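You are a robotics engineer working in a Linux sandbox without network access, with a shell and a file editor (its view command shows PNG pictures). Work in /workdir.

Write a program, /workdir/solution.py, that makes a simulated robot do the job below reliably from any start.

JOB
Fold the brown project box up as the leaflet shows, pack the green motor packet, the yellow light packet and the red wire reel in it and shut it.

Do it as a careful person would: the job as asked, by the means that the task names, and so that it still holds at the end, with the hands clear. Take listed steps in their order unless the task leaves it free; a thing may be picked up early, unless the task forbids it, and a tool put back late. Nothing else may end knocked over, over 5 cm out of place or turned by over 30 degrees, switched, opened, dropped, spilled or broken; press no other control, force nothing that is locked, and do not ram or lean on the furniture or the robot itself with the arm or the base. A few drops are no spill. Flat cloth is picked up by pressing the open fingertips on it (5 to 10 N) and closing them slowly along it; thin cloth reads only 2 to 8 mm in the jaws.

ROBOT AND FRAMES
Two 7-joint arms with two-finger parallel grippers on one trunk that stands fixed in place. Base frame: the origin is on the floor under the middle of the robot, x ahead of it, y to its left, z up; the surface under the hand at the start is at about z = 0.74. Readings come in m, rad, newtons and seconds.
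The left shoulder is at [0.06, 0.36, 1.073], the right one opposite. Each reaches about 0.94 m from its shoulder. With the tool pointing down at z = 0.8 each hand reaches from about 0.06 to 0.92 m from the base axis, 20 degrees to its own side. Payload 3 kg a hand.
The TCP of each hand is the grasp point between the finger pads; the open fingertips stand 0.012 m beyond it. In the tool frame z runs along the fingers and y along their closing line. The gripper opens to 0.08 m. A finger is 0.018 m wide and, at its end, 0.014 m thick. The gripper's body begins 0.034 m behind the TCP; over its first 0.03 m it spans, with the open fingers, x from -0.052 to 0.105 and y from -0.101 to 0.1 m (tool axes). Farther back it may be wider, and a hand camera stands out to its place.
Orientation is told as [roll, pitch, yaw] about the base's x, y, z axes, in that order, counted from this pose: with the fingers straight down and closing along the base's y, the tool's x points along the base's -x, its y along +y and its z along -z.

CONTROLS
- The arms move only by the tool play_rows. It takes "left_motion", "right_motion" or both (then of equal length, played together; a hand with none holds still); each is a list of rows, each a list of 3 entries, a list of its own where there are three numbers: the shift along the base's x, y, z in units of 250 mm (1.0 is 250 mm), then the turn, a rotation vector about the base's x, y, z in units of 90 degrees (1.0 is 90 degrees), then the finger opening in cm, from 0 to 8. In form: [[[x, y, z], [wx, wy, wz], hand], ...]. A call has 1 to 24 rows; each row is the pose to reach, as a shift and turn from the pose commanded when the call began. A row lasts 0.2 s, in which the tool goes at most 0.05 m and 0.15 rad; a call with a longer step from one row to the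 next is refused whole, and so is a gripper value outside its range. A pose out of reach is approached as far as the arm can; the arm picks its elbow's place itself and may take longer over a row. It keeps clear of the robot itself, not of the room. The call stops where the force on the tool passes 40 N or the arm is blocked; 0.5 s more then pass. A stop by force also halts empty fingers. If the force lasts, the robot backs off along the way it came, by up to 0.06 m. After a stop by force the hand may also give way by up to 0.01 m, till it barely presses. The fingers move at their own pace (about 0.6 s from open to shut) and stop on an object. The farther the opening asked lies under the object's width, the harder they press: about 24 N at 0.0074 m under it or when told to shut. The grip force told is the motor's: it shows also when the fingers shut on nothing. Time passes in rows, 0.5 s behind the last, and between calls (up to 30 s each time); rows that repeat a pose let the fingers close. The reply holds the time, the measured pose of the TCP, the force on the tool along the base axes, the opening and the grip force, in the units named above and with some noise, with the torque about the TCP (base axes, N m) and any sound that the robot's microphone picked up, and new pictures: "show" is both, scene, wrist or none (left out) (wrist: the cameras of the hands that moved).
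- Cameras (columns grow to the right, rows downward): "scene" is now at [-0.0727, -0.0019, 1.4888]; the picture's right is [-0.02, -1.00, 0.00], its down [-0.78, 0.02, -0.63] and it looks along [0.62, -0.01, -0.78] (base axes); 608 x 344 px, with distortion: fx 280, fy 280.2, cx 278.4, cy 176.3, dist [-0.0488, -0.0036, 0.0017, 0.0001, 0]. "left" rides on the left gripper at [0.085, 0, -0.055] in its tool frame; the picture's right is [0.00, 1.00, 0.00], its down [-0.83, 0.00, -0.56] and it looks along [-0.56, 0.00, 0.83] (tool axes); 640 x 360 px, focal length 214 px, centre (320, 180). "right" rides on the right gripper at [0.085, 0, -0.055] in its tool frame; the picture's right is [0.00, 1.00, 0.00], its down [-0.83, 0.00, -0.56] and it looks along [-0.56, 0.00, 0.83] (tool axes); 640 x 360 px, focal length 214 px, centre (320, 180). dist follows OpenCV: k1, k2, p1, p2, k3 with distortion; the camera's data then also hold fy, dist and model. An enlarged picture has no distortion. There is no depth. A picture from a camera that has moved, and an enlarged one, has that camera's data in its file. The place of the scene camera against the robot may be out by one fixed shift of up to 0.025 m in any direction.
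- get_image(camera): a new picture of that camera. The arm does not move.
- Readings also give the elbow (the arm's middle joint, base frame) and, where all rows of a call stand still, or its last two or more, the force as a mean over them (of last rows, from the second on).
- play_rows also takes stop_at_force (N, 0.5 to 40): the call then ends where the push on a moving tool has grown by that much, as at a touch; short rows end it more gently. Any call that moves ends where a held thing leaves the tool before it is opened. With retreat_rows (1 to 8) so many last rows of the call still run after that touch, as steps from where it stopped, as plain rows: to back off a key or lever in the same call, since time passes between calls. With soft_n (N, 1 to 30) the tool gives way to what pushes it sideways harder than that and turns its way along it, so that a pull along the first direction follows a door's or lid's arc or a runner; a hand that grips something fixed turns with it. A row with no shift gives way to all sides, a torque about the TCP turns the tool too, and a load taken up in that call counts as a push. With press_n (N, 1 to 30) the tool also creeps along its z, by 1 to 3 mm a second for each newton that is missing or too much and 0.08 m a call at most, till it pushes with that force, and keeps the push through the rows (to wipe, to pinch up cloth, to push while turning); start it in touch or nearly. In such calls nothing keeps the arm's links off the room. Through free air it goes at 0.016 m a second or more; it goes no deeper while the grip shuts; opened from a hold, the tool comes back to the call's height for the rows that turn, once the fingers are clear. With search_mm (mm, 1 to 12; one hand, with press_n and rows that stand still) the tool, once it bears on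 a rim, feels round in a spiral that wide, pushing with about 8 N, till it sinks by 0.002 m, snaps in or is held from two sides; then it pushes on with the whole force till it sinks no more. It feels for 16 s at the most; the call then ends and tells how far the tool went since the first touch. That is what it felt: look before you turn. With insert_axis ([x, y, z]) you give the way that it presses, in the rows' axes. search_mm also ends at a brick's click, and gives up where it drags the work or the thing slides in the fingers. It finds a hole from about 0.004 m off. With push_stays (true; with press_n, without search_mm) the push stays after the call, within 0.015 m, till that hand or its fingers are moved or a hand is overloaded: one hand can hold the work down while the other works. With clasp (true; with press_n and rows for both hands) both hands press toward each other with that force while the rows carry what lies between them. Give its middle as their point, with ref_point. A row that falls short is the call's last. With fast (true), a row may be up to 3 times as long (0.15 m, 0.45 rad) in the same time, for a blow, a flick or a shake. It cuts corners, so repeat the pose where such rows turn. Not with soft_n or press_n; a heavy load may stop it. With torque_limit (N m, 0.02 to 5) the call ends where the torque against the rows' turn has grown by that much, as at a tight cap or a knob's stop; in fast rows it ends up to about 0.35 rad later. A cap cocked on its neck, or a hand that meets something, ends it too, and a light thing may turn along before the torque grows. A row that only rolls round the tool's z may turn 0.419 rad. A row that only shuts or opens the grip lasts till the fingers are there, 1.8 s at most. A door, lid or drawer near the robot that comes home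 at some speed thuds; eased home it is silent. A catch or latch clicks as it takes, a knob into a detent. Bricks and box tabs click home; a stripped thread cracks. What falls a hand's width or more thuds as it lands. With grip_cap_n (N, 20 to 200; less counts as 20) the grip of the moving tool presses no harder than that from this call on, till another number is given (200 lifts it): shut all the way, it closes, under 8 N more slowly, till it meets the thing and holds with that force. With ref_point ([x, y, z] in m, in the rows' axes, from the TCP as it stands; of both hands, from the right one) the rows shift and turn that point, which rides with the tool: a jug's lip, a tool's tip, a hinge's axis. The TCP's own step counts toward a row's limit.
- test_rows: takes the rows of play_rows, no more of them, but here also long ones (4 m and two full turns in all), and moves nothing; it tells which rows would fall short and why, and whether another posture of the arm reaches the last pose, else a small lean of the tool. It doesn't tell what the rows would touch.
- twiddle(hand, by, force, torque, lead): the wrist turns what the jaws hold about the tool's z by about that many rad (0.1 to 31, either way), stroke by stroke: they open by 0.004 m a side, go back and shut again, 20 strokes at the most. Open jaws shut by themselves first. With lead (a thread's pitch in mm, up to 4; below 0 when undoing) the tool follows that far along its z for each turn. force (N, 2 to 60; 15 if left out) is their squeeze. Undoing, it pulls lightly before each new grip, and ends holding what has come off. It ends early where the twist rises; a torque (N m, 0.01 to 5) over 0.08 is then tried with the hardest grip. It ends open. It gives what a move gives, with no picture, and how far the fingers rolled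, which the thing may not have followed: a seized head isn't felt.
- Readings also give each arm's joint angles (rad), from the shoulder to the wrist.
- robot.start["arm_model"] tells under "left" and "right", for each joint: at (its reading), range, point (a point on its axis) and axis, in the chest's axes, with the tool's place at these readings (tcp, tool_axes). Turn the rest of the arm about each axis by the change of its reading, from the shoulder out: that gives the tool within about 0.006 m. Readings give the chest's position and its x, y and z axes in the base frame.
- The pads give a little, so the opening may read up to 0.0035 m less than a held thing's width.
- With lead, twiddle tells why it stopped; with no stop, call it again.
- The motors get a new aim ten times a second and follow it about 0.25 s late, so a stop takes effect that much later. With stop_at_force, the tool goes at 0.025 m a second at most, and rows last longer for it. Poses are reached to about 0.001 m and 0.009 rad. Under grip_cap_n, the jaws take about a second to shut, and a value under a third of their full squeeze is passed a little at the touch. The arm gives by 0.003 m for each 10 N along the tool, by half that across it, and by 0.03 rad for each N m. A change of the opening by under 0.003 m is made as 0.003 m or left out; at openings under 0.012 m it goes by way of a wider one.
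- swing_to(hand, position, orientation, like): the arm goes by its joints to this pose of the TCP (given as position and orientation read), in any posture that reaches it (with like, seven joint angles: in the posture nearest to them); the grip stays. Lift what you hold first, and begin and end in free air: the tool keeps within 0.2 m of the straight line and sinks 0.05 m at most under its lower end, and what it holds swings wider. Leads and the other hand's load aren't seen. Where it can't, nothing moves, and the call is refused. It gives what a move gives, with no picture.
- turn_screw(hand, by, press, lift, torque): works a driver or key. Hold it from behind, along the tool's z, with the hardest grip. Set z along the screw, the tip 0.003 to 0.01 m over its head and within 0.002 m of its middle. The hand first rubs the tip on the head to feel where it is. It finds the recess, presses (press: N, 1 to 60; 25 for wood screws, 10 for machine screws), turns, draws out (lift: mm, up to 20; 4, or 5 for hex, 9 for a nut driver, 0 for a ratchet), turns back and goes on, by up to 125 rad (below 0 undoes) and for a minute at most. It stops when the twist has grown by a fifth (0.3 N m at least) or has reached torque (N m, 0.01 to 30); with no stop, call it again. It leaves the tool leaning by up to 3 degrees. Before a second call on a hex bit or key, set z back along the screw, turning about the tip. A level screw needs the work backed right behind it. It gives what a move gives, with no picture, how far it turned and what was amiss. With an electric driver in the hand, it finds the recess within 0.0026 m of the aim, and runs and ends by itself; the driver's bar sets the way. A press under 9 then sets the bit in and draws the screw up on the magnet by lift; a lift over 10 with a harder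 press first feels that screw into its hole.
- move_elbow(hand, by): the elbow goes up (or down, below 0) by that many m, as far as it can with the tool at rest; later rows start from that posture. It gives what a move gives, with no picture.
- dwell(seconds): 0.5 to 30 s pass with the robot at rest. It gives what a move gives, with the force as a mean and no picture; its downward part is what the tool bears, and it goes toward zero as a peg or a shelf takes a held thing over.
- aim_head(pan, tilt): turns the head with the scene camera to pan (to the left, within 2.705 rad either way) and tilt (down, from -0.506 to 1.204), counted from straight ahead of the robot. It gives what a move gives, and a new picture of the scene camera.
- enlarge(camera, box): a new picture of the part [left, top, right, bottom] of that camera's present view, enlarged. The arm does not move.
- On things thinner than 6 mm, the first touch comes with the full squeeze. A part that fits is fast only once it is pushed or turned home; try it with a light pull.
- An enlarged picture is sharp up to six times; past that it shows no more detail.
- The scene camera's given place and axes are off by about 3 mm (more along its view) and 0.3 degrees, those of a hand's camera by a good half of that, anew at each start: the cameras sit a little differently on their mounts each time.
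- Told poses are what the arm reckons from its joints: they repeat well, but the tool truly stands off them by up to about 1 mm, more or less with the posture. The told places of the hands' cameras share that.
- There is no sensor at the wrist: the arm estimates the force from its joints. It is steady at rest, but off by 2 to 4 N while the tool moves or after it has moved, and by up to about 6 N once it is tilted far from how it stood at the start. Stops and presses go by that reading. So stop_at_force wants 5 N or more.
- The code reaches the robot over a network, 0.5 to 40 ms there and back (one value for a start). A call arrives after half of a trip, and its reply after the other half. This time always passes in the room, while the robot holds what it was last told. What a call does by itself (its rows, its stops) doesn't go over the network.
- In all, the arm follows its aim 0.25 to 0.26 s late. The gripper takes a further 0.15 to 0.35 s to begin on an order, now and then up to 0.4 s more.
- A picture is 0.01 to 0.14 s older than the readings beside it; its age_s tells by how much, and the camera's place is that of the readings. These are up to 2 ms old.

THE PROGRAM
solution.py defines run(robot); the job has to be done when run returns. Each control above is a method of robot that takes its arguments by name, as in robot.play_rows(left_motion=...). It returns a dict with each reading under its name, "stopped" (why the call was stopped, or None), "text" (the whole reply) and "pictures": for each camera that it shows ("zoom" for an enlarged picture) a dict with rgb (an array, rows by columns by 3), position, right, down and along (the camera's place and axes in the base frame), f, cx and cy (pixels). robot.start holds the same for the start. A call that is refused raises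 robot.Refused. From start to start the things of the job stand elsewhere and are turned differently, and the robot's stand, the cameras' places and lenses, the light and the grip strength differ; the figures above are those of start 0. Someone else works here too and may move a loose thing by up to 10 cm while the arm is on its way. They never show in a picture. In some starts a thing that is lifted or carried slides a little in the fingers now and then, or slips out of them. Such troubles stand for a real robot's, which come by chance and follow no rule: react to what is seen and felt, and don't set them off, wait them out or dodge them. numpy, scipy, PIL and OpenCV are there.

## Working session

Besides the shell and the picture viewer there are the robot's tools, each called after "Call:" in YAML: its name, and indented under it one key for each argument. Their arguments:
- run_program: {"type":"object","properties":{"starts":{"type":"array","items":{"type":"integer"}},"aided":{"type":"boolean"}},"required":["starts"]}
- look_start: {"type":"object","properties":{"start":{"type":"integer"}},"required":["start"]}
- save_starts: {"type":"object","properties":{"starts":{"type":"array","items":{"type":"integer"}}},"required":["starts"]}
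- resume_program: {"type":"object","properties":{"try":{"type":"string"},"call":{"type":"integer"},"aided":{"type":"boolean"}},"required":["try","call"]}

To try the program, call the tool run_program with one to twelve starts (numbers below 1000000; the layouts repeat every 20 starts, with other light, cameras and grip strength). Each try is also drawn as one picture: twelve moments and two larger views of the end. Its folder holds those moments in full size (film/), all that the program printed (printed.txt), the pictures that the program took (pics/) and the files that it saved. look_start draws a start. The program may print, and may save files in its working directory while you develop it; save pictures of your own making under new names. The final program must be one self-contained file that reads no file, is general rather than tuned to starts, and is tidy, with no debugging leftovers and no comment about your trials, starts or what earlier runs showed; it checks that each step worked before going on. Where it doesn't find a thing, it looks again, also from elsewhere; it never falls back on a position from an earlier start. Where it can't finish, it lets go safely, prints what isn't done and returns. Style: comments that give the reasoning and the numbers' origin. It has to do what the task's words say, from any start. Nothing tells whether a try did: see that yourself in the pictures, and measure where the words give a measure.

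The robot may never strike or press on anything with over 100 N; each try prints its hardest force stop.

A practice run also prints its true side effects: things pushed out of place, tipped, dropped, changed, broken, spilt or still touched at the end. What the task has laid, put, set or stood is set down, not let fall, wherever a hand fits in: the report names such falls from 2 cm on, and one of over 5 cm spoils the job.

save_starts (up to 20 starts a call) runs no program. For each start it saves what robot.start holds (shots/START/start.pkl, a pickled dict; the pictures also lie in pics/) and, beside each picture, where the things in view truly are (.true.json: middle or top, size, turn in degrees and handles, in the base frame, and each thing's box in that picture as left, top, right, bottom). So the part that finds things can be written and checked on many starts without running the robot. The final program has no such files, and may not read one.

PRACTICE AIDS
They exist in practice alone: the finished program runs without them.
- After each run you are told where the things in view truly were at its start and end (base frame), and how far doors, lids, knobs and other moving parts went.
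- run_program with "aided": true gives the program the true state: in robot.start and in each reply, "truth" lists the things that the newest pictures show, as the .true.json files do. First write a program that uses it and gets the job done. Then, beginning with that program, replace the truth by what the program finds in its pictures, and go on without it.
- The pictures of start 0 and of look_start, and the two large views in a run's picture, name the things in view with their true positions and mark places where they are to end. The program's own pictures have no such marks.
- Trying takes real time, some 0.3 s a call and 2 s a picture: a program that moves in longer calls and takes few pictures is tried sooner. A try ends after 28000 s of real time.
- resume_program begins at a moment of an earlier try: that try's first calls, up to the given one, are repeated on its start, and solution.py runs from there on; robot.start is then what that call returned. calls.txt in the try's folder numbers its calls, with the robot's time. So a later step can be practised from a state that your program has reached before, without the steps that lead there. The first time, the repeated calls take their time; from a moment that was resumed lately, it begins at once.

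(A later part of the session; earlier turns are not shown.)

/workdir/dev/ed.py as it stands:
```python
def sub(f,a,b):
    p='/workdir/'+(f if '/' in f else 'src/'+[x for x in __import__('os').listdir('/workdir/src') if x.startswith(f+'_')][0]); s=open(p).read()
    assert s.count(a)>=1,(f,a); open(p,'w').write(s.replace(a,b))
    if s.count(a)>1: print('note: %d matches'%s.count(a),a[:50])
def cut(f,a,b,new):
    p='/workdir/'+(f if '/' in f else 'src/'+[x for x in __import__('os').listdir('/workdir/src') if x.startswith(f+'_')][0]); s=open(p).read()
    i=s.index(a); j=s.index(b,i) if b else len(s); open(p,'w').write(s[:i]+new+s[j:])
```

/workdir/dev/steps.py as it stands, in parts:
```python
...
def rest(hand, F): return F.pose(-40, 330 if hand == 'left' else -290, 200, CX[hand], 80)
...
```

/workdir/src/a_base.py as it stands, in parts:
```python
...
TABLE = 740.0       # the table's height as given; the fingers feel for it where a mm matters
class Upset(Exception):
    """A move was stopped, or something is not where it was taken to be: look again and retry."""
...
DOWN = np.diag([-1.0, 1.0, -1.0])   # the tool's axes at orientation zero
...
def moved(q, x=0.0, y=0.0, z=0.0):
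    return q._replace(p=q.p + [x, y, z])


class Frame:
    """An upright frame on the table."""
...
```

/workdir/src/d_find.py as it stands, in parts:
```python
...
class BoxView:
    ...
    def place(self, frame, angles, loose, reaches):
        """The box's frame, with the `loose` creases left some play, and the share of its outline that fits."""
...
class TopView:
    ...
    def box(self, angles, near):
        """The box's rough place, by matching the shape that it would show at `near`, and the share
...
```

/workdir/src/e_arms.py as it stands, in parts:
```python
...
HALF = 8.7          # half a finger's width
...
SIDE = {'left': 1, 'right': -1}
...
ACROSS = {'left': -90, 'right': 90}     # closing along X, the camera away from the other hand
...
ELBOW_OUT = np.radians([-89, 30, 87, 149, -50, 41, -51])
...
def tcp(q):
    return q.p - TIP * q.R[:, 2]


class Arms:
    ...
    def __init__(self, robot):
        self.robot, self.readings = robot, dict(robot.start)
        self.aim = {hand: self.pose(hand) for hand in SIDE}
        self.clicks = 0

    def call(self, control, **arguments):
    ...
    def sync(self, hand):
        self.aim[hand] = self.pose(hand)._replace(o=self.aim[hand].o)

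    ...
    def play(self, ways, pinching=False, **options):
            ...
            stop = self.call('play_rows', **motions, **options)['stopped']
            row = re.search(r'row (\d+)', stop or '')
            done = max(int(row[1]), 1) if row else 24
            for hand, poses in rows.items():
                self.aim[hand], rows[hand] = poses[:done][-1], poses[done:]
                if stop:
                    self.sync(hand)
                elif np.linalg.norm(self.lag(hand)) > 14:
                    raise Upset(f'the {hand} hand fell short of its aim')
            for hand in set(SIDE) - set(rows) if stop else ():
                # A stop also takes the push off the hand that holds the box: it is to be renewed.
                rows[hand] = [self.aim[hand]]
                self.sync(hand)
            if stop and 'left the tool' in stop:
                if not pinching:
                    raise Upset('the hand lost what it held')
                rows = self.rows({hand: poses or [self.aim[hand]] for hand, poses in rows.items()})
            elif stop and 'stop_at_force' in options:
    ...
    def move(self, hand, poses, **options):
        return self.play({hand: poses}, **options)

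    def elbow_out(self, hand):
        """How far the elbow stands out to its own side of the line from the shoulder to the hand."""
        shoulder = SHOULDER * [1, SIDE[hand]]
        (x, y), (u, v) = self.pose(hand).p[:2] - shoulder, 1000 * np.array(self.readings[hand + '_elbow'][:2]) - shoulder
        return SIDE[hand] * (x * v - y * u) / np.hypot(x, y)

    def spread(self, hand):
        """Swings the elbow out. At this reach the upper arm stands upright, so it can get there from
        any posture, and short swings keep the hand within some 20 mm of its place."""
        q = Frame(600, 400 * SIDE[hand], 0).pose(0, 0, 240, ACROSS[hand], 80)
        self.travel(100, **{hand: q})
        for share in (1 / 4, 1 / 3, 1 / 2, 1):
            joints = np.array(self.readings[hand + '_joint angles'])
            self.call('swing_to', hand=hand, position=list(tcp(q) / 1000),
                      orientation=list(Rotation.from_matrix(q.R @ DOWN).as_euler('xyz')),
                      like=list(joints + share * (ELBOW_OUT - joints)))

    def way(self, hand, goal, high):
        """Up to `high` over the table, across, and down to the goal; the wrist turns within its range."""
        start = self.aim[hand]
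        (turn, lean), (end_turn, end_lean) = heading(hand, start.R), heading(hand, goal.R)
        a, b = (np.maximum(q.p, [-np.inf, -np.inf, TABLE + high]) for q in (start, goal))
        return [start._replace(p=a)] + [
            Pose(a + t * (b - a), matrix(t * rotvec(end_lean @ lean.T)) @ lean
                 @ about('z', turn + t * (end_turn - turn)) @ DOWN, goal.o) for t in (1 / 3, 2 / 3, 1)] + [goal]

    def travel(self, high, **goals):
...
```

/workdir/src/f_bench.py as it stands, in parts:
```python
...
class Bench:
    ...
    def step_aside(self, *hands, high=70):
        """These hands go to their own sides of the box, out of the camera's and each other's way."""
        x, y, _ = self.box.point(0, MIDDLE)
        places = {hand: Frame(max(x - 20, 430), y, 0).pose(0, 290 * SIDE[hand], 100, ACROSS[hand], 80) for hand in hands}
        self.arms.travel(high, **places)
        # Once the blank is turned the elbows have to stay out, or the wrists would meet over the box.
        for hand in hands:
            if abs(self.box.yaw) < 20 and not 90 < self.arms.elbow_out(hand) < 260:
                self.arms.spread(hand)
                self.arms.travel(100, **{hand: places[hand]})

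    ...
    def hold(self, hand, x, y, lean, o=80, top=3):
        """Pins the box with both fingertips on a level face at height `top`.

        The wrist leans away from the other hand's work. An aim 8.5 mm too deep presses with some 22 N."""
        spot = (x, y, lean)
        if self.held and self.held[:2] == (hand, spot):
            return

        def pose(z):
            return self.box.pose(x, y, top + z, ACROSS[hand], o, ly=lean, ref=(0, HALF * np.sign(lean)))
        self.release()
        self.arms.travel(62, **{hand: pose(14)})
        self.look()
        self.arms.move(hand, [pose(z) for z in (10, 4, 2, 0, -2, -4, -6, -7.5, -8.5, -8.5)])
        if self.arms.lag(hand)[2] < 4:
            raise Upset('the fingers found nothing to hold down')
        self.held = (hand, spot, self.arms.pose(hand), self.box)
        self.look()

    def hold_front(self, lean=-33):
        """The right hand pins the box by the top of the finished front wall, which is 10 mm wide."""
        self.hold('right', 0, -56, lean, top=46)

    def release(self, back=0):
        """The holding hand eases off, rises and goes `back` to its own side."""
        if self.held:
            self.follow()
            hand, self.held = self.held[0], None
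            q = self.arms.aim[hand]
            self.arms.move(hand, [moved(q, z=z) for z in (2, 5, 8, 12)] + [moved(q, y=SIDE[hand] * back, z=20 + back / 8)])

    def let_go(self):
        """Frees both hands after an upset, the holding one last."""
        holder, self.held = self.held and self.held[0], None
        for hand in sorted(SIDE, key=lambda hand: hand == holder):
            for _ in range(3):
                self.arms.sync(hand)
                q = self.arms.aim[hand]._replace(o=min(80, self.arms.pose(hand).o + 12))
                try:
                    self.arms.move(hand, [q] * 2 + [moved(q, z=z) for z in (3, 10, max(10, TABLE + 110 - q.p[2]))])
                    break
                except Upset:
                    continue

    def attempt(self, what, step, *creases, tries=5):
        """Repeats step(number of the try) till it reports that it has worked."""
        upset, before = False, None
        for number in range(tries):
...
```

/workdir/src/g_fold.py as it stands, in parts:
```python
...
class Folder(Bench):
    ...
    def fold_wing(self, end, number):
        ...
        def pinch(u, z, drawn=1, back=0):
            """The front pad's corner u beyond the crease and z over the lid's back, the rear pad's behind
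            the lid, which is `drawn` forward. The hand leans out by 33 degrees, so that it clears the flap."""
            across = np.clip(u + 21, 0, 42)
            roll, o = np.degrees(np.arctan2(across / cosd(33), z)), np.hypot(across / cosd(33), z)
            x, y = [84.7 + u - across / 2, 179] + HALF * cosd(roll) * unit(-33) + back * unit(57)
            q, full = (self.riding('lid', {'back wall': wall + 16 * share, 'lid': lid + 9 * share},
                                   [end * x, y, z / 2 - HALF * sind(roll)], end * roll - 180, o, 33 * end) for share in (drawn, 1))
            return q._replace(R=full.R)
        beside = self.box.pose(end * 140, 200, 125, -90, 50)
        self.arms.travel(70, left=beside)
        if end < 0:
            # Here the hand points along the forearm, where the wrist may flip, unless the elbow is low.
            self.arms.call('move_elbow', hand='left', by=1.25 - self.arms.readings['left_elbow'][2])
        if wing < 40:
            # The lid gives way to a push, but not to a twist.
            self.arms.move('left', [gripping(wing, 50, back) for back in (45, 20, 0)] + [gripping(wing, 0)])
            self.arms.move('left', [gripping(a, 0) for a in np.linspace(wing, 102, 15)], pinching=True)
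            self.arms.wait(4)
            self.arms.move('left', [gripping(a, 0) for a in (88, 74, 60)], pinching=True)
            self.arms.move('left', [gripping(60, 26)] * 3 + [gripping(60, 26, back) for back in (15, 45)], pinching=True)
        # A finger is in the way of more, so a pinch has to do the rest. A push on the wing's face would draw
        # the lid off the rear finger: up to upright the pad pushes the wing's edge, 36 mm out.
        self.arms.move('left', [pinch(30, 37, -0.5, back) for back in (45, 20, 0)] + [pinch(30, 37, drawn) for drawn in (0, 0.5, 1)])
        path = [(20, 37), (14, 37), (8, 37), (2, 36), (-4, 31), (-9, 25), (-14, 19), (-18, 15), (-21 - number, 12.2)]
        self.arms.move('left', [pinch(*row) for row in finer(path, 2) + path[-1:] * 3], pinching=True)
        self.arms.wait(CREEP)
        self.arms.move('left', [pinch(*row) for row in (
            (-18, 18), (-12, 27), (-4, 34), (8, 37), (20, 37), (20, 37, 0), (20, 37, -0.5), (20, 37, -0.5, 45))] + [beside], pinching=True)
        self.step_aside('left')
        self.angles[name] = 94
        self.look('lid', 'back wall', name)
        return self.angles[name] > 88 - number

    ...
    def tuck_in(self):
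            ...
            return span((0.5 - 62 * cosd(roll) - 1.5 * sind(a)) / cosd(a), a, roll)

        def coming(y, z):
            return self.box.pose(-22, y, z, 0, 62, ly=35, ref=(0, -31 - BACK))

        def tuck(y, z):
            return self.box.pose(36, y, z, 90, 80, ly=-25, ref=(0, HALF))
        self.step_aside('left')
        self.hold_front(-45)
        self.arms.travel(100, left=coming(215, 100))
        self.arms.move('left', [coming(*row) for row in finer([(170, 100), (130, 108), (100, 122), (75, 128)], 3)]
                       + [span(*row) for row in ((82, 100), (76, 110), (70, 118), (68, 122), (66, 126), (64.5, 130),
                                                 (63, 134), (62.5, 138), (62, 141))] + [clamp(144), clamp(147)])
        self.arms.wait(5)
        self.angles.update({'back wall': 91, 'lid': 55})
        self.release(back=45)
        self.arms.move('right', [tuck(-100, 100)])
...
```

```bash
cd /workdir; grep -n "hold_front\|-53\|-52" dev/src_070/f_bench.py; for s in 0 1 7; do echo "--- $s"; W=215 dev/lg 076 $s "== fold the near wing" "== fold the far" | sed 's/nBE[0-9]* //; s/fBE[0-9]* //; s/ r\[.*//; s/ BW.* l\[/ l[/' ; done
```

```text
--- 0
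#223 t419 == fold the near wing l[-66,32,69,141,-52,40,-45] e209,507,1324
#224 t422     l -140,200,125 o50 F0,1,-1 r 0,-49,50 o80 F0,0,18 l[-70,25,94,155,-46,36,-25] e180,452,1362
#226 t429     l -106,112,89 o3 F-1,0,-2 r 0,-49,50 o80 F1,-1,18 l[-55,61,72,148,-125,37,-59] e291,550,1205
#227 t432     l -80,92,99 o3 F-3,2,-1 r 0,-50,50 o80 F2,1,19 l[-43,68,80,130,-74,66,3] e335,502,1176
#228 t437     l -80,92,99 o3 F-3,2,-2 r 0,-50,50 o80 F2,1,19 l[-43,68,80,130,-74,66,3] e335,502,1176
#229 t438     l -95,94,97 o3 F1,2,-1 r 0,-50,49 o80 F2,0,20 l[-46,65,80,140,-93,61,-22] e322,514,1193
#230 t440     l -104,98,141 o26 F-2,2,0 r 0,-50,49 o80 F2,1,19 l[-50,64,88,142,-87,63,-23] e305,527,1211
#231 t445     l -98,65,117 o62 F-2,1,-2 r 0,-50,49 o80 F2,1,18 l[-35,52,81,142,-107,66,-116] e318,441,1255
#232 t450 STOP row 20 (left hand): the held thing left the tool; the commanded pose is now the measured one l -74,70,115 o12 F-3,0,-3 r -7,-53,50 o80 F3,2,3
#232 t450     l -74,70,115 o12 F-3,0,-3 r -7,-53,50 o80 F3,2,3 l[-37,59,81,140,-110,70,-67] e331,463,1223
#233 t451     l -74,70,114 o12 F-5,1,-2 r -7,-52,49 o79 F3,2,19 l[-37,59,81,140,-110,70,-68] e332,462,1223
#234 t462     l -74,70,115 o12 F-3,1,-3 r -7,-52,49 o80 F1,0,19 l[-37,59,81,140,-110,70,-68] e331,463,1223
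#235 t468     l -125,174,125 o50 F-2,1,-2 r -7,-52,49 o80 F0,0,18 l[-54,53,91,150,-87,72,-67] e275,515,1264
#236 t470     l -139,201,125 o50 F-1,3,-3 r -7,-52,49 o80 F1,0,18 l[-68,60,90,152,-74,63,-8] e239,581,1233
#237 t472     l -9,331,100 o80 F-1,1,-2 r -7,-52,49 o80 F1,0,17 l[-77,62,81,138,-77,64,-33] e206,619,1209
#238 t474     l 81,432,241 o80 F-1,0,-2 r -7,-52,49 o80 F1,0,18 l[-83,60,94,120,-62,79,-54] e175,619,1236
#243 t480     l -8,331,100 o80 F-1,1,-2 r -7,-52,49 o80 F2,0,19 l[-61,25,64,142,-43,34,-52] e205,468,1345
#244 t480 look box 542,-36 y3.1 e[ 0.6 -0.2] 0.1 sh0.83 mis51 Li=18/16 BW=48/48 nW=92/91 | BW48 Li16 nW91 fBE90
#244 t480 == fold the far wing l[-61,25,64,142,-43,34,-52] e205,468,1345
--- 1
#200 t379 == fold the near wing l[-65,30,68,141,-50,38,-46] e209,495,1330
#201 t382     l -143,199,126 o50 F2,1,1 r -1,-50,49 o80 F2,-4,18 WT85 IW94 l[-70,23,94,155,-43,35,-27] e178,442,1366
#203 t388     l -109,109,91 o2 F-2,2,0 r -1,-50,49 o80 F2,-5,18 WT85 IW94 l[-54,60,72,147,-124,36,-59] e293,543,1211
#204 t392     l -79,90,100 o2 F0,0,0 r 0,-51,49 o80 F3,-4,17 WT85 IW94 l[-42,67,80,130,-73,65,3] e336,496,1183
#205 t396     l -79,90,100 o2 F1,0,0 r 0,-51,49 o80 F3,-4,17 WT85 IW94 l[-42,67,80,130,-73,65,3] e336,496,1183
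#206 t399     l -95,93,99 o2 F-2,0,2 r -1,-51,49 o80 F3,-4,16 WT85 IW94 l[-45,63,80,140,-92,58,-22] e321,506,1204
#207 t401     l -103,97,142 o26 F0,0,-1 r -1,-51,49 o80 F4,-4,17 WT85 IW94 l[-50,62,87,142,-86,61,-24] e304,521,1219
#208 t405     l -97,63,117 o63 F0,2,-1 r 0,-52,49 o80 F2,-3,16 WT85 IW94 l[-34,51,80,141,-106,65,-117] e318,434,1259
#209 t410     l -72,66,116 o13 F-4,2,-1 r 1,-52,49 o80 F3,-3,17 WT85 IW94 l[-36,58,80,139,-110,69,-68] e331,454,1230
#210 t422     l -72,66,116 o13 F-3,2,-1 r 1,-51,49 o80 F3,-3,16 WT85 IW94 l[-36,58,80,139,-110,69,-68] e331,454,1230
#211 t427     l -126,169,127 o50 F0,1,-1 r 0,-51,49 o80 F2,-2,14 WT85 IW94 l[-53,51,90,149,-87,71,-68] e273,506,1272
#212 t430     l -141,195,125 o50 F0,1,1 r 0,-52,49 o80 F2,-1,15 WT85 IW94 l[-67,57,90,151,-73,62,-10] e241,571,1244
#213 t432     l -20,331,100 o80 F0,0,1 r 0,-52,49 o80 F0,2,17 WT85 IW94 l[-76,61,81,138,-75,63,-33] e209,613,1217
#214 t434     l 65,442,240 o80 F0,0,1 r 0,-52,49 o80 F0,2,17 WT85 IW94 l[-83,59,94,121,-61,78,-54] e174,616,1240
#219 t440     l -20,330,100 o80 F1,-1,0 r 0,-52,49 o80 F0,2,15 WT85 IW94 l[-60,25,64,142,-42,34,-51] e206,465,1345
#220 t440 look box 535,-44 y0.5 e[-0.  -1.7] 0.5 sh0.83 mis76 Li=18/16 BW=47/47 nW=89/91 | WT85 IW94 BW47 Li16 nW91 fBE91
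#220 t440 == fold the far wing l[-60,25,64,142,-42,34,-51] e206,465,1345
--- 7
#214 t402 == fold the near wing l[-76,35,77,147,-58,41,-41] e186,531,1321
#215 t405     l -142,202,125 o50 F0,0,0 r -1,-46,51 o80 F-1,0,26 l[-76,31,99,159,-53,39,-19] e175,487,1351
#217 t411     l -108,115,90 o3 F1,0,0 r -1,-46,51 o80 F-2,1,26 l[-57,60,73,153,-129,37,-56] e281,559,1208
#218 t414     l -80,95,99 o3 F2,1,1 r 0,-47,51 o80 F-1,1,26 l[-46,69,81,136,-76,65,5] e327,519,1174
#219 t419     l -80,96,99 o3 F1,0,1 r 0,-47,51 o80 F-1,1,26 l[-46,69,81,136,-76,65,5] e327,520,1174
#220 t421     l -96,98,98 o3 F-1,0,-1 r 0,-47,51 o80 F-1,1,26 l[-49,66,82,145,-95,59,-19] e313,528,1193
#221 t423     l -105,104,142 o26 F1,1,-1 r 0,-47,51 o80 F-2,1,26 l[-54,65,90,148,-89,62,-21] e294,544,1209
#222 t427     l -99,69,117 o63 F0,1,1 r 0,-46,51 o80 F0,2,26 l[-37,51,83,147,-107,65,-113] e310,448,1264
#223 t432 STOP row 19 (left hand): the held thing left the tool; the commanded pose is now the measured one l -75,73,115 o13 F0,2,2 r -5,-50,52 o80 F-1,2,4
#223 t432     l -75,73,115 o13 F0,2,2 r -5,-50,52 o80 F-1,2,4 l[-40,59,83,145,-112,70,-64] e325,473,1228
#224 t433     l -74,74,115 o12 F-3,2,2 r -6,-49,51 o80 F-1,1,25 l[-39,59,83,145,-112,70,-64] e325,472,1228
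#225 t444     l -74,72,115 o12 F-1,2,2 r -5,-49,51 o80 F0,2,25 l[-39,59,83,145,-112,70,-64] e325,472,1228
#226 t450     l -126,175,125 o50 F-1,1,0 r -5,-49,51 o80 F-2,0,25 l[-57,53,94,155,-88,72,-65] e265,523,1268
#227 t453     l -141,201,125 o50 F0,0,0 r -5,-49,51 o80 F-1,0,25 l[-71,60,93,156,-74,64,-7] e227,591,1233
#228 t455     l -18,334,100 o80 F0,-2,0 r -5,-49,51 o80 F-2,-1,26 l[-82,63,83,144,-78,64,-32] e183,630,1210
#229 t457     l 109,433,240 o80 F-1,0,-1 r -6,-49,51 o80 F-1,-1,26 l[-83,61,94,120,-62,79,-54] e176,619,1234
#234 t463     l -12,333,100 o80 F-1,0,-1 r -6,-49,51 o80 F-1,0,26 l[-67,20,69,149,-40,30,-53] e184,455,1360
#235 t463 look box 506,-36 y1.5 e[0.1 1.3] -0.5 sh0.82 mis80 Li=18/16 BW=48/48 nW=92/90 | BW48 Li16 nW90 fBE90
#235 t463 == fold the far wing l[-67,20,69,149,-40,30,-53] e184,455,1360
```

```bash
cd /workdir; grep -n "move_elbow" runs/076_start*/calls.txt | cut -c1-220; W=300 dev/lg 076 0 "== shut the box" "PRINT" | sed 's/nBE[0-9]* //; s/fBE[0-9]* //; s/ r\[.*//'
```

```text
runs/076_start0/calls.txt:225:225 423.9 s move_elbow
runs/076_start1/calls.txt:202:202 383.3 s move_elbow
runs/076_start15/calls.txt:254:254 462.1 s move_elbow
runs/076_start2/calls.txt:217:217 403.6 s move_elbow
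runs/076_start2/calls.txt:233:233 429.0 s move_elbow
runs/076_start5/calls.txt:274:274 480.9 s move_elbow
runs/076_start5/calls.txt:294:294 543.5 s move_elbow
runs/076_start5/calls.txt:304:304 580.8 s move_elbow
runs/076_start7/calls.txt:216:216 406.3 s move_elbow
#353 t678 == shut the box l[-20,-20,15,154,7,46,-101] e36,328,1397
#354 t680     l 90,319,100 o80 F-2,2,-1 r -126,-218,100 o80 F1,1,0 BW42 Li16 Fp55 nW91 fW93 l[-17,5,22,153,-5,23,-81] e169,362,1381
#355 t683     l 90,319,100 o80 F-1,2,-2 r 0,-50,66 o80 F1,1,1 BW42 Li16 Fp55 nW91 fW93 l[-17,5,22,153,-5,23,-81] e168,362,1381
#356 t683 look box 515,-10 y21.8 e[ 0.3 -0.8] -0.2 sh0.90 mis235  | 
#357 t686     l 90,319,100 o80 F-1,2,-2 r 0,-50,52 o80 F-3,1,22 BW42 Li16 Fp55 nW91 fW93 l[-17,5,22,153,-5,23,-81] e168,362,1381
#358 t686 look box 515,-10 y21.8 e[ 0.6 -0.9] -0.2 sh0.90 mis254  | 
#359 t690     l -21,251,74 o62 F0,1,-1 r 1,-51,52 o80 F-3,-1,22 BW42 Li16 Fp55 nW91 fW93 l[-11,5,31,158,107,24,-62] e166,338,1381
#360 t695     l -22,33,60 o62 F-3,5,-1 r 0,-51,52 o80 F-1,-2,22 BW91 Li56 Fp55 nW91 fW93 l[10,30,32,125,121,5,-64] e269,281,1311
#361 t701     l -22,32,60 o62 F-2,4,-2 r 0,-51,52 o80 F0,-2,21 BW91 Li56 Fp55 nW91 fW93 l[10,30,32,125,121,5,-64] e269,280,1311
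#362 t702     l -21,35,60 o62 F-1,2,-1 r -19,-88,69 o80 F2,1,0 BW91 Li54 Fp55 nW91 fW93 l[10,30,32,125,121,6,-65] e269,280,1311
#363 t704     l -21,36,60 o62 F-3,2,0 r 35,-107,96 o80 F1,1,1 BW91 Li54 Fp55 nW91 fW93 l[10,30,32,125,121,6,-65] e269,280,1311
#364 t704 look box 517,-13 y22.6 e[ 0.9 -0.5] -0.4 sh0.56 mis234  | 
#365 t705     l -21,36,60 o62 F-3,2,1 r 36,-68,97 o80 F2,0,2 BW91 Li54 Fp55 nW91 fW93 l[10,30,32,125,121,6,-65] e269,280,1311
#366 t711     l -20,35,39 o62 F-1,4,3 r 35,-51,51 o80 F0,-5,2 BW86 Li81 Fp98 nW90 fW93 l[14,33,27,123,126,7,-69] e277,267,1298
#367 t711     l -20,35,38 o63 F-1,4,4 r 36,-52,51 o80 F0,-5,1 BW86 Li82 Fp96 nW90 fW93 l[14,33,27,123,126,7,-69] e278,267,1298
#368 t714     l -21,35,37 o62 F-1,0,2 r 35,-148,72 o80 F2,-1,0 BW86 Li82 Fp92 nW90 fW93 l[14,33,27,123,126,7,-69] e278,266,1297
#369 t715     l -21,35,36 o62 F-2,3,-1 r 36,-146,72 o80 F2,-1,0 BW86 Fp90 nW90 fW93 l[8,38,36,119,118,-6,-63] e298,275,1280
#370 t721     l -20,35,36 o62 F-2,2,-2 r 36,-146,72 o80 F2,-1,0 BW86 Fp90 nW90 fW93 l[9,38,36,119,118,-6,-63] e298,275,1280
#371 t723     l -13,53,80 o62 F1,0,-1 r 37,-146,71 o80 F1,-1,0 BW86 Fp90 nW90 fW93 l[-10,40,56,122,111,-16,-62] e305,335,1287
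#372 t727 TEXT left hand out of reach, approached as far as the arm can: row 15 (row 15: joint 6, 7 at its end (1 is at the shoulder); short by 0.012 m and 0.087 rad)
#372 t727     l 67,252,94 o80 F-1,1,-2 r -93,-196,93 o80 F0,1,0 BW86 Fp90 nW90 fW93 l[-17,31,36,118,160,-33,-209] e283,377,1311
#372 t727 SHORT l 67,252,94 o80 F-1,1,-2 r -93,-196,93 o80 F0,1,0 lag ['1,-77,-6', '-100,-96,22'] l[-17,31,36,118,160,-33,-209] e283,377,1311
#372 t727 TEST every row is in reach
#373 t727 ! shut the box: the left hand fell short of its aim.
```

```bash
cd /workdir; cat dev/ed.py; cp -r src dev/src_076; cat > /tmp/p.py <<'EOF'
exec(open('/workdir/dev/ed.py').read())
sub('e', """        self.clicks = 0
""", """        self.clicks, self.cramped = 0, set()
""")
sub('e', """                    raise Upset(f'the {hand} hand fell short of its aim')
""", """                    self.cramped.add(hand)
                    raise Upset(f'the {hand} hand fell short of its aim')
""")
cut('e', "    def spread(self, hand):", "    def way(self", '''    def swing(self, hand, q, share):
        """To q by the joints, that share of the way into the posture with the elbow out."""
        joints = np.array(self.readings[hand + '_joint angles'])
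        self.call('swing_to', hand=hand, position=list(tcp(q) / 1000),
                  orientation=list(Rotation.from_matrix(q.R @ DOWN).as_euler('xyz')),
                  like=list(joints + share * (ELBOW_OUT - joints)))
        self.aim[hand] = q._replace(o=self.aim[hand].o)

    def spread(self, hand):
        """Swings the elbow out. At this reach the upper arm stands upright, so it can get there from
        any posture, and short swings keep the hand within some 20 mm of its place."""
        q = Frame(600, 400 * SIDE[hand], 0).pose(0, 0, 240, ACROSS[hand], 80)
        self.travel(100, **{hand: q})
        for share in (1 / 4, 1 / 3, 1 / 2, 1):
            self.swing(hand, q, share)

    def untangle(self, hand):
        """Rows don't get a flipped wrist back. A swing does, from high enough to clear the open lid."""
        self.sync(hand)
        with suppress(Upset):
            self.move(hand, [moved(self.aim[hand], z=max(0, TABLE + 280 - self.aim[hand].p[2]))])
        self.swing(hand, Frame(450, 400 * SIDE[hand], 0).pose(0, 0, 280, ACROSS[hand]), 1)
        self.cramped.discard(hand)

''')
sub('f', """        # Once the blank is turned the elbows have to stay out, or the wrists would meet over the box.
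        for hand in hands:
            if abs(self.box.yaw) < 20 and not 90 < self.arms.elbow_out(hand) < 260:
""", """        # The elbows have to stay out, or the wrists would meet over the box.
        for hand in hands:
            if not 90 < self.arms.elbow_out(hand) < 260:
""")
cut('f', "        The wrist leans away from the other hand's work. An aim", "        self.release()\n        self.arms.travel(62, **{hand: pose(14)})", '''        The wrist leans away from the other hand's work. An aim 8.5 mm too deep presses with some 24 N."""
        def pose(z):
            return self.box.pose(x, y, top + z, ACROSS[hand], o, ly=lean, ref=(0, HALF * np.sign(lean)))
        spot = (x, y, lean)
        if self.held and self.held[:2] == (hand, spot) and np.linalg.norm(self.arms.pose(hand).p - pose(0).p) < 3:
            return
''')
cut('f', "    def hold_front(self", "    def release(self", '''    def hold_front(self, y=-52.5, lean=-33):
        """The right hand pins the box by the top of the finished front wall, from Y = -57 to -48."""
        self.hold('right', 0, y, lean, top=46)

''')
sub('f', """                except Upset:
                    continue
""", """                except Upset:
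                    continue
        for hand in sorted(self.arms.cramped):
            with suppress(Upset):
                self.arms.untangle(hand)
""")
sub('g', "self.hold_front(-45)", "self.hold_front(-55, -45)")
sub('g', "across = np.clip(u + 21, 0, 42)", "across = np.clip(min(u + 28, 2 * u + 42), 0, 42)")
cut('g', "        beside = self.box.pose(end * 140", "        if wing < 40:", '''        if end < 0:
            # Here the hand points along the forearm, where the wrist may flip, unless the elbow is low.
            self.step_aside('left')
            self.arms.call('move_elbow', hand='left', by=1.22 - self.arms.readings['left_elbow'][2])
        beside = self.box.pose(end * 140, 200, 125, -90, 50)
        self.arms.travel(70, left=beside)
''')
cut('g', "        # A finger is in the way of more", "        self.arms.move('left', [pinch(*row) for row in finer", '''        # The flap is in the way of more, so a pinch has to do the rest. A push on the wing's face would draw the
        # lid off the rear finger: till past upright the pad pushes the wing's edge, 36 mm out. As that doesn't
        # slide on it, the pad follows its arc; else it would drag the box along.
        self.arms.move('left', [pinch(30, 35, -0.5, back) for back in (45, 20, 0)] + [pinch(30, 35, drawn) for drawn in (0, 0.5, 1)])
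        path = [(18, 35.3), (10.5, 38.7), (4, 40.2), (-3, 40.3), (-9, 38.8), (-13.5, 35.7), (-16.5, 31), (-18, 25), (-19.5, 18),
                (-21 - number, 12.2)]
''')
sub('g', "(-18, 18), (-12, 27), (-4, 34), (8, 37), (20, 37), (20, 37, 0), (20, 37, -0.5), (20, 37, -0.5, 45))]",
 "(-18, 18), (-13, 28), (-5, 37), (8, 40), (20, 37), (20, 37, 0), (20, 37, -0.5), (20, 37, -0.5, 45))]")
EOF
python3 /tmp/p.py; cat dev/x4.py; sed -n '/def fold_wing/,/def fold_flap/p' src/g_fold.py
```

```text
def sub(f,a,b):
    p='/workdir/'+(f if '/' in f else 'src/'+[x for x in __import__('os').listdir('/workdir/src') if x.startswith(f+'_')][0]); s=open(p).read()
    assert s.count(a)>=1,(f,a); open(p,'w').write(s.replace(a,b))
    if s.count(a)>1: print('note: %d matches'%s.count(a),a[:50])
def cut(f,a,b,new):
    p='/workdir/'+(f if '/' in f else 'src/'+[x for x in __import__('os').listdir('/workdir/src') if x.startswith(f+'_')][0]); s=open(p).read()
    i=s.index(a); j=s.index(b,i) if b else len(s); open(p,'w').write(s[:i]+new+s[j:])
import sys
_pl = Arms.play
def play2(self, ways, **k):
    names = [sys._getframe(i).f_code.co_name for i in (1, 2)]
    n = max(map(len, ways.values()))
    if not ({'fold_wing', 'shut'} & set(names)) or 'travel' in names: return _pl(self, ways, **k)
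    step = 4 if n > 8 else 2 if n > 5 else 9
    for i in range(0, n, step): _pl(self, {h: w[i:i + step] for h, w in ways.items()}, **k)
    if Dev.job.angles.get('far wing', 0) < 50 or 'shut' in names: Dev.job.box_view(Dev.job.box, 60)
Arms.play = play2
_p2 = print
def print(*a, **k):
    _p2(*a, **k)
    if 'file' not in k: raise StopIteration
_ls = Bench.attempt
def attempt2(self, what, *a, **k):
    _ls(self, what, *a, **k)
    if Dev.frm is None: raise StopIteration
Bench.attempt = attempt2
def hands():
    j = Dev.job; F = tbox() or j.box
    return 'B%s,%.0f ' % (I(F.c[:2] - j.box.c[:2]), F.yaw - j.box.yaw) + ' '.join('%s %s o%.0f F%s' % (h[0], I(F.local(j.arms.pose(h).p)), j.arms.pose(h).o, I(np.array(j.arms.readings[h + '_contact_force']) @ F.R)) for h in SIDE)
    def fold_wing(self, end, number):
        """The wings don't guide themselves into the box, so they have to stay past upright."""
        name = END[end] + 'wing'
        self.hold_front()
        wall, lid, wing = (self.angles.get(crease, 0) for crease in ('back wall', 'lid', name))

        def gripping(a, o, back=0):
            point = [end * (106 + back * sind(22)), 162 + back * cosd(22), 1.5]
            return self.riding(name, {name: a}, point, 90 * end - 90, o, 22 * end)

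        def pinch(u, z, drawn=1, back=0):
            """The front pad's corner u beyond the crease and z over the lid's back, the rear pad's behind
            the lid, which is `drawn` forward. The hand leans out by 33 degrees, so that it clears the flap."""
            across = np.clip(min(u + 28, 2 * u + 42), 0, 42)
            roll, o = np.degrees(np.arctan2(across / cosd(33), z)), np.hypot(across / cosd(33), z)
            x, y = [84.7 + u - across / 2, 179] + HALF * cosd(roll) * unit(-33) + back * unit(57)
            q, full = (self.riding('lid', {'back wall': wall + 16 * share, 'lid': lid + 9 * share},
                                   [end * x, y, z / 2 - HALF * sind(roll)], end * roll - 180, o, 33 * end) for share in (drawn, 1))
            return q._replace(R=full.R)
        if end < 0:
            # Here the hand points along the forearm, where the wrist may flip, unless the elbow is low.
            self.step_aside('left')
            self.arms.call('move_elbow', hand='left', by=1.22 - self.arms.readings['left_elbow'][2])
        beside = self.box.pose(end * 140, 200, 125, -90, 50)
        self.arms.travel(70, left=beside)
        if wing < 40:
            # The lid gives way to a push, but not to a twist.
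            self.arms.move('left', [gripping(wing, 50, back) for back in (45, 20, 0)] + [gripping(wing, 0)])
            self.arms.move('left', [gripping(a, 0) for a in np.linspace(wing, 102, 15)], pinching=True)
            self.arms.wait(4)
            self.arms.move('left', [gripping(a, 0) for a in (88, 74, 60)], pinching=True)
            self.arms.move('left', [gripping(60, 26)] * 3 + [gripping(60, 26, back) for back in (15, 45)], pinching=True)
        # The flap is in the way of more, so a pinch has to do the rest. A push on the wing's face would draw the
        # lid off the rear finger: till past upright the pad pushes the wing's edge, 36 mm out. As that doesn't
        # slide on it, the pad follows its arc; else it would drag the box along.
        self.arms.move('left', [pinch(30, 35, -0.5, back) for back in (45, 20, 0)] + [pinch(30, 35, drawn) for drawn in (0, 0.5, 1)])
        path = [(18, 35.3), (10.5, 38.7), (4, 40.2), (-3, 40.3), (-9, 38.8), (-13.5, 35.7), (-16.5, 31), (-18, 25), (-19.5, 18),
                (-21 - number, 12.2)]
        self.arms.move('left', [pinch(*row) for row in finer(path, 2) + path[-1:] * 3], pinching=True)
        self.arms.wait(CREEP)
        self.arms.move('left', [pinch(*row) for row in (
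            (-18, 18), (-13, 28), (-5, 37), (8, 40), (20, 37), (20, 37, 0), (20, 37, -0.5), (20, 37, -0.5, 45))] + [beside], pinching=True)
        self.step_aside('left')
        self.angles[name] = 94
        self.look('lid', 'back wall', name)
        return self.angles[name] > 88 - number

    def fold_flap(self, number):
```

```bash
cd /workdir; dev/build v=2
```

```text
1557 lines
```

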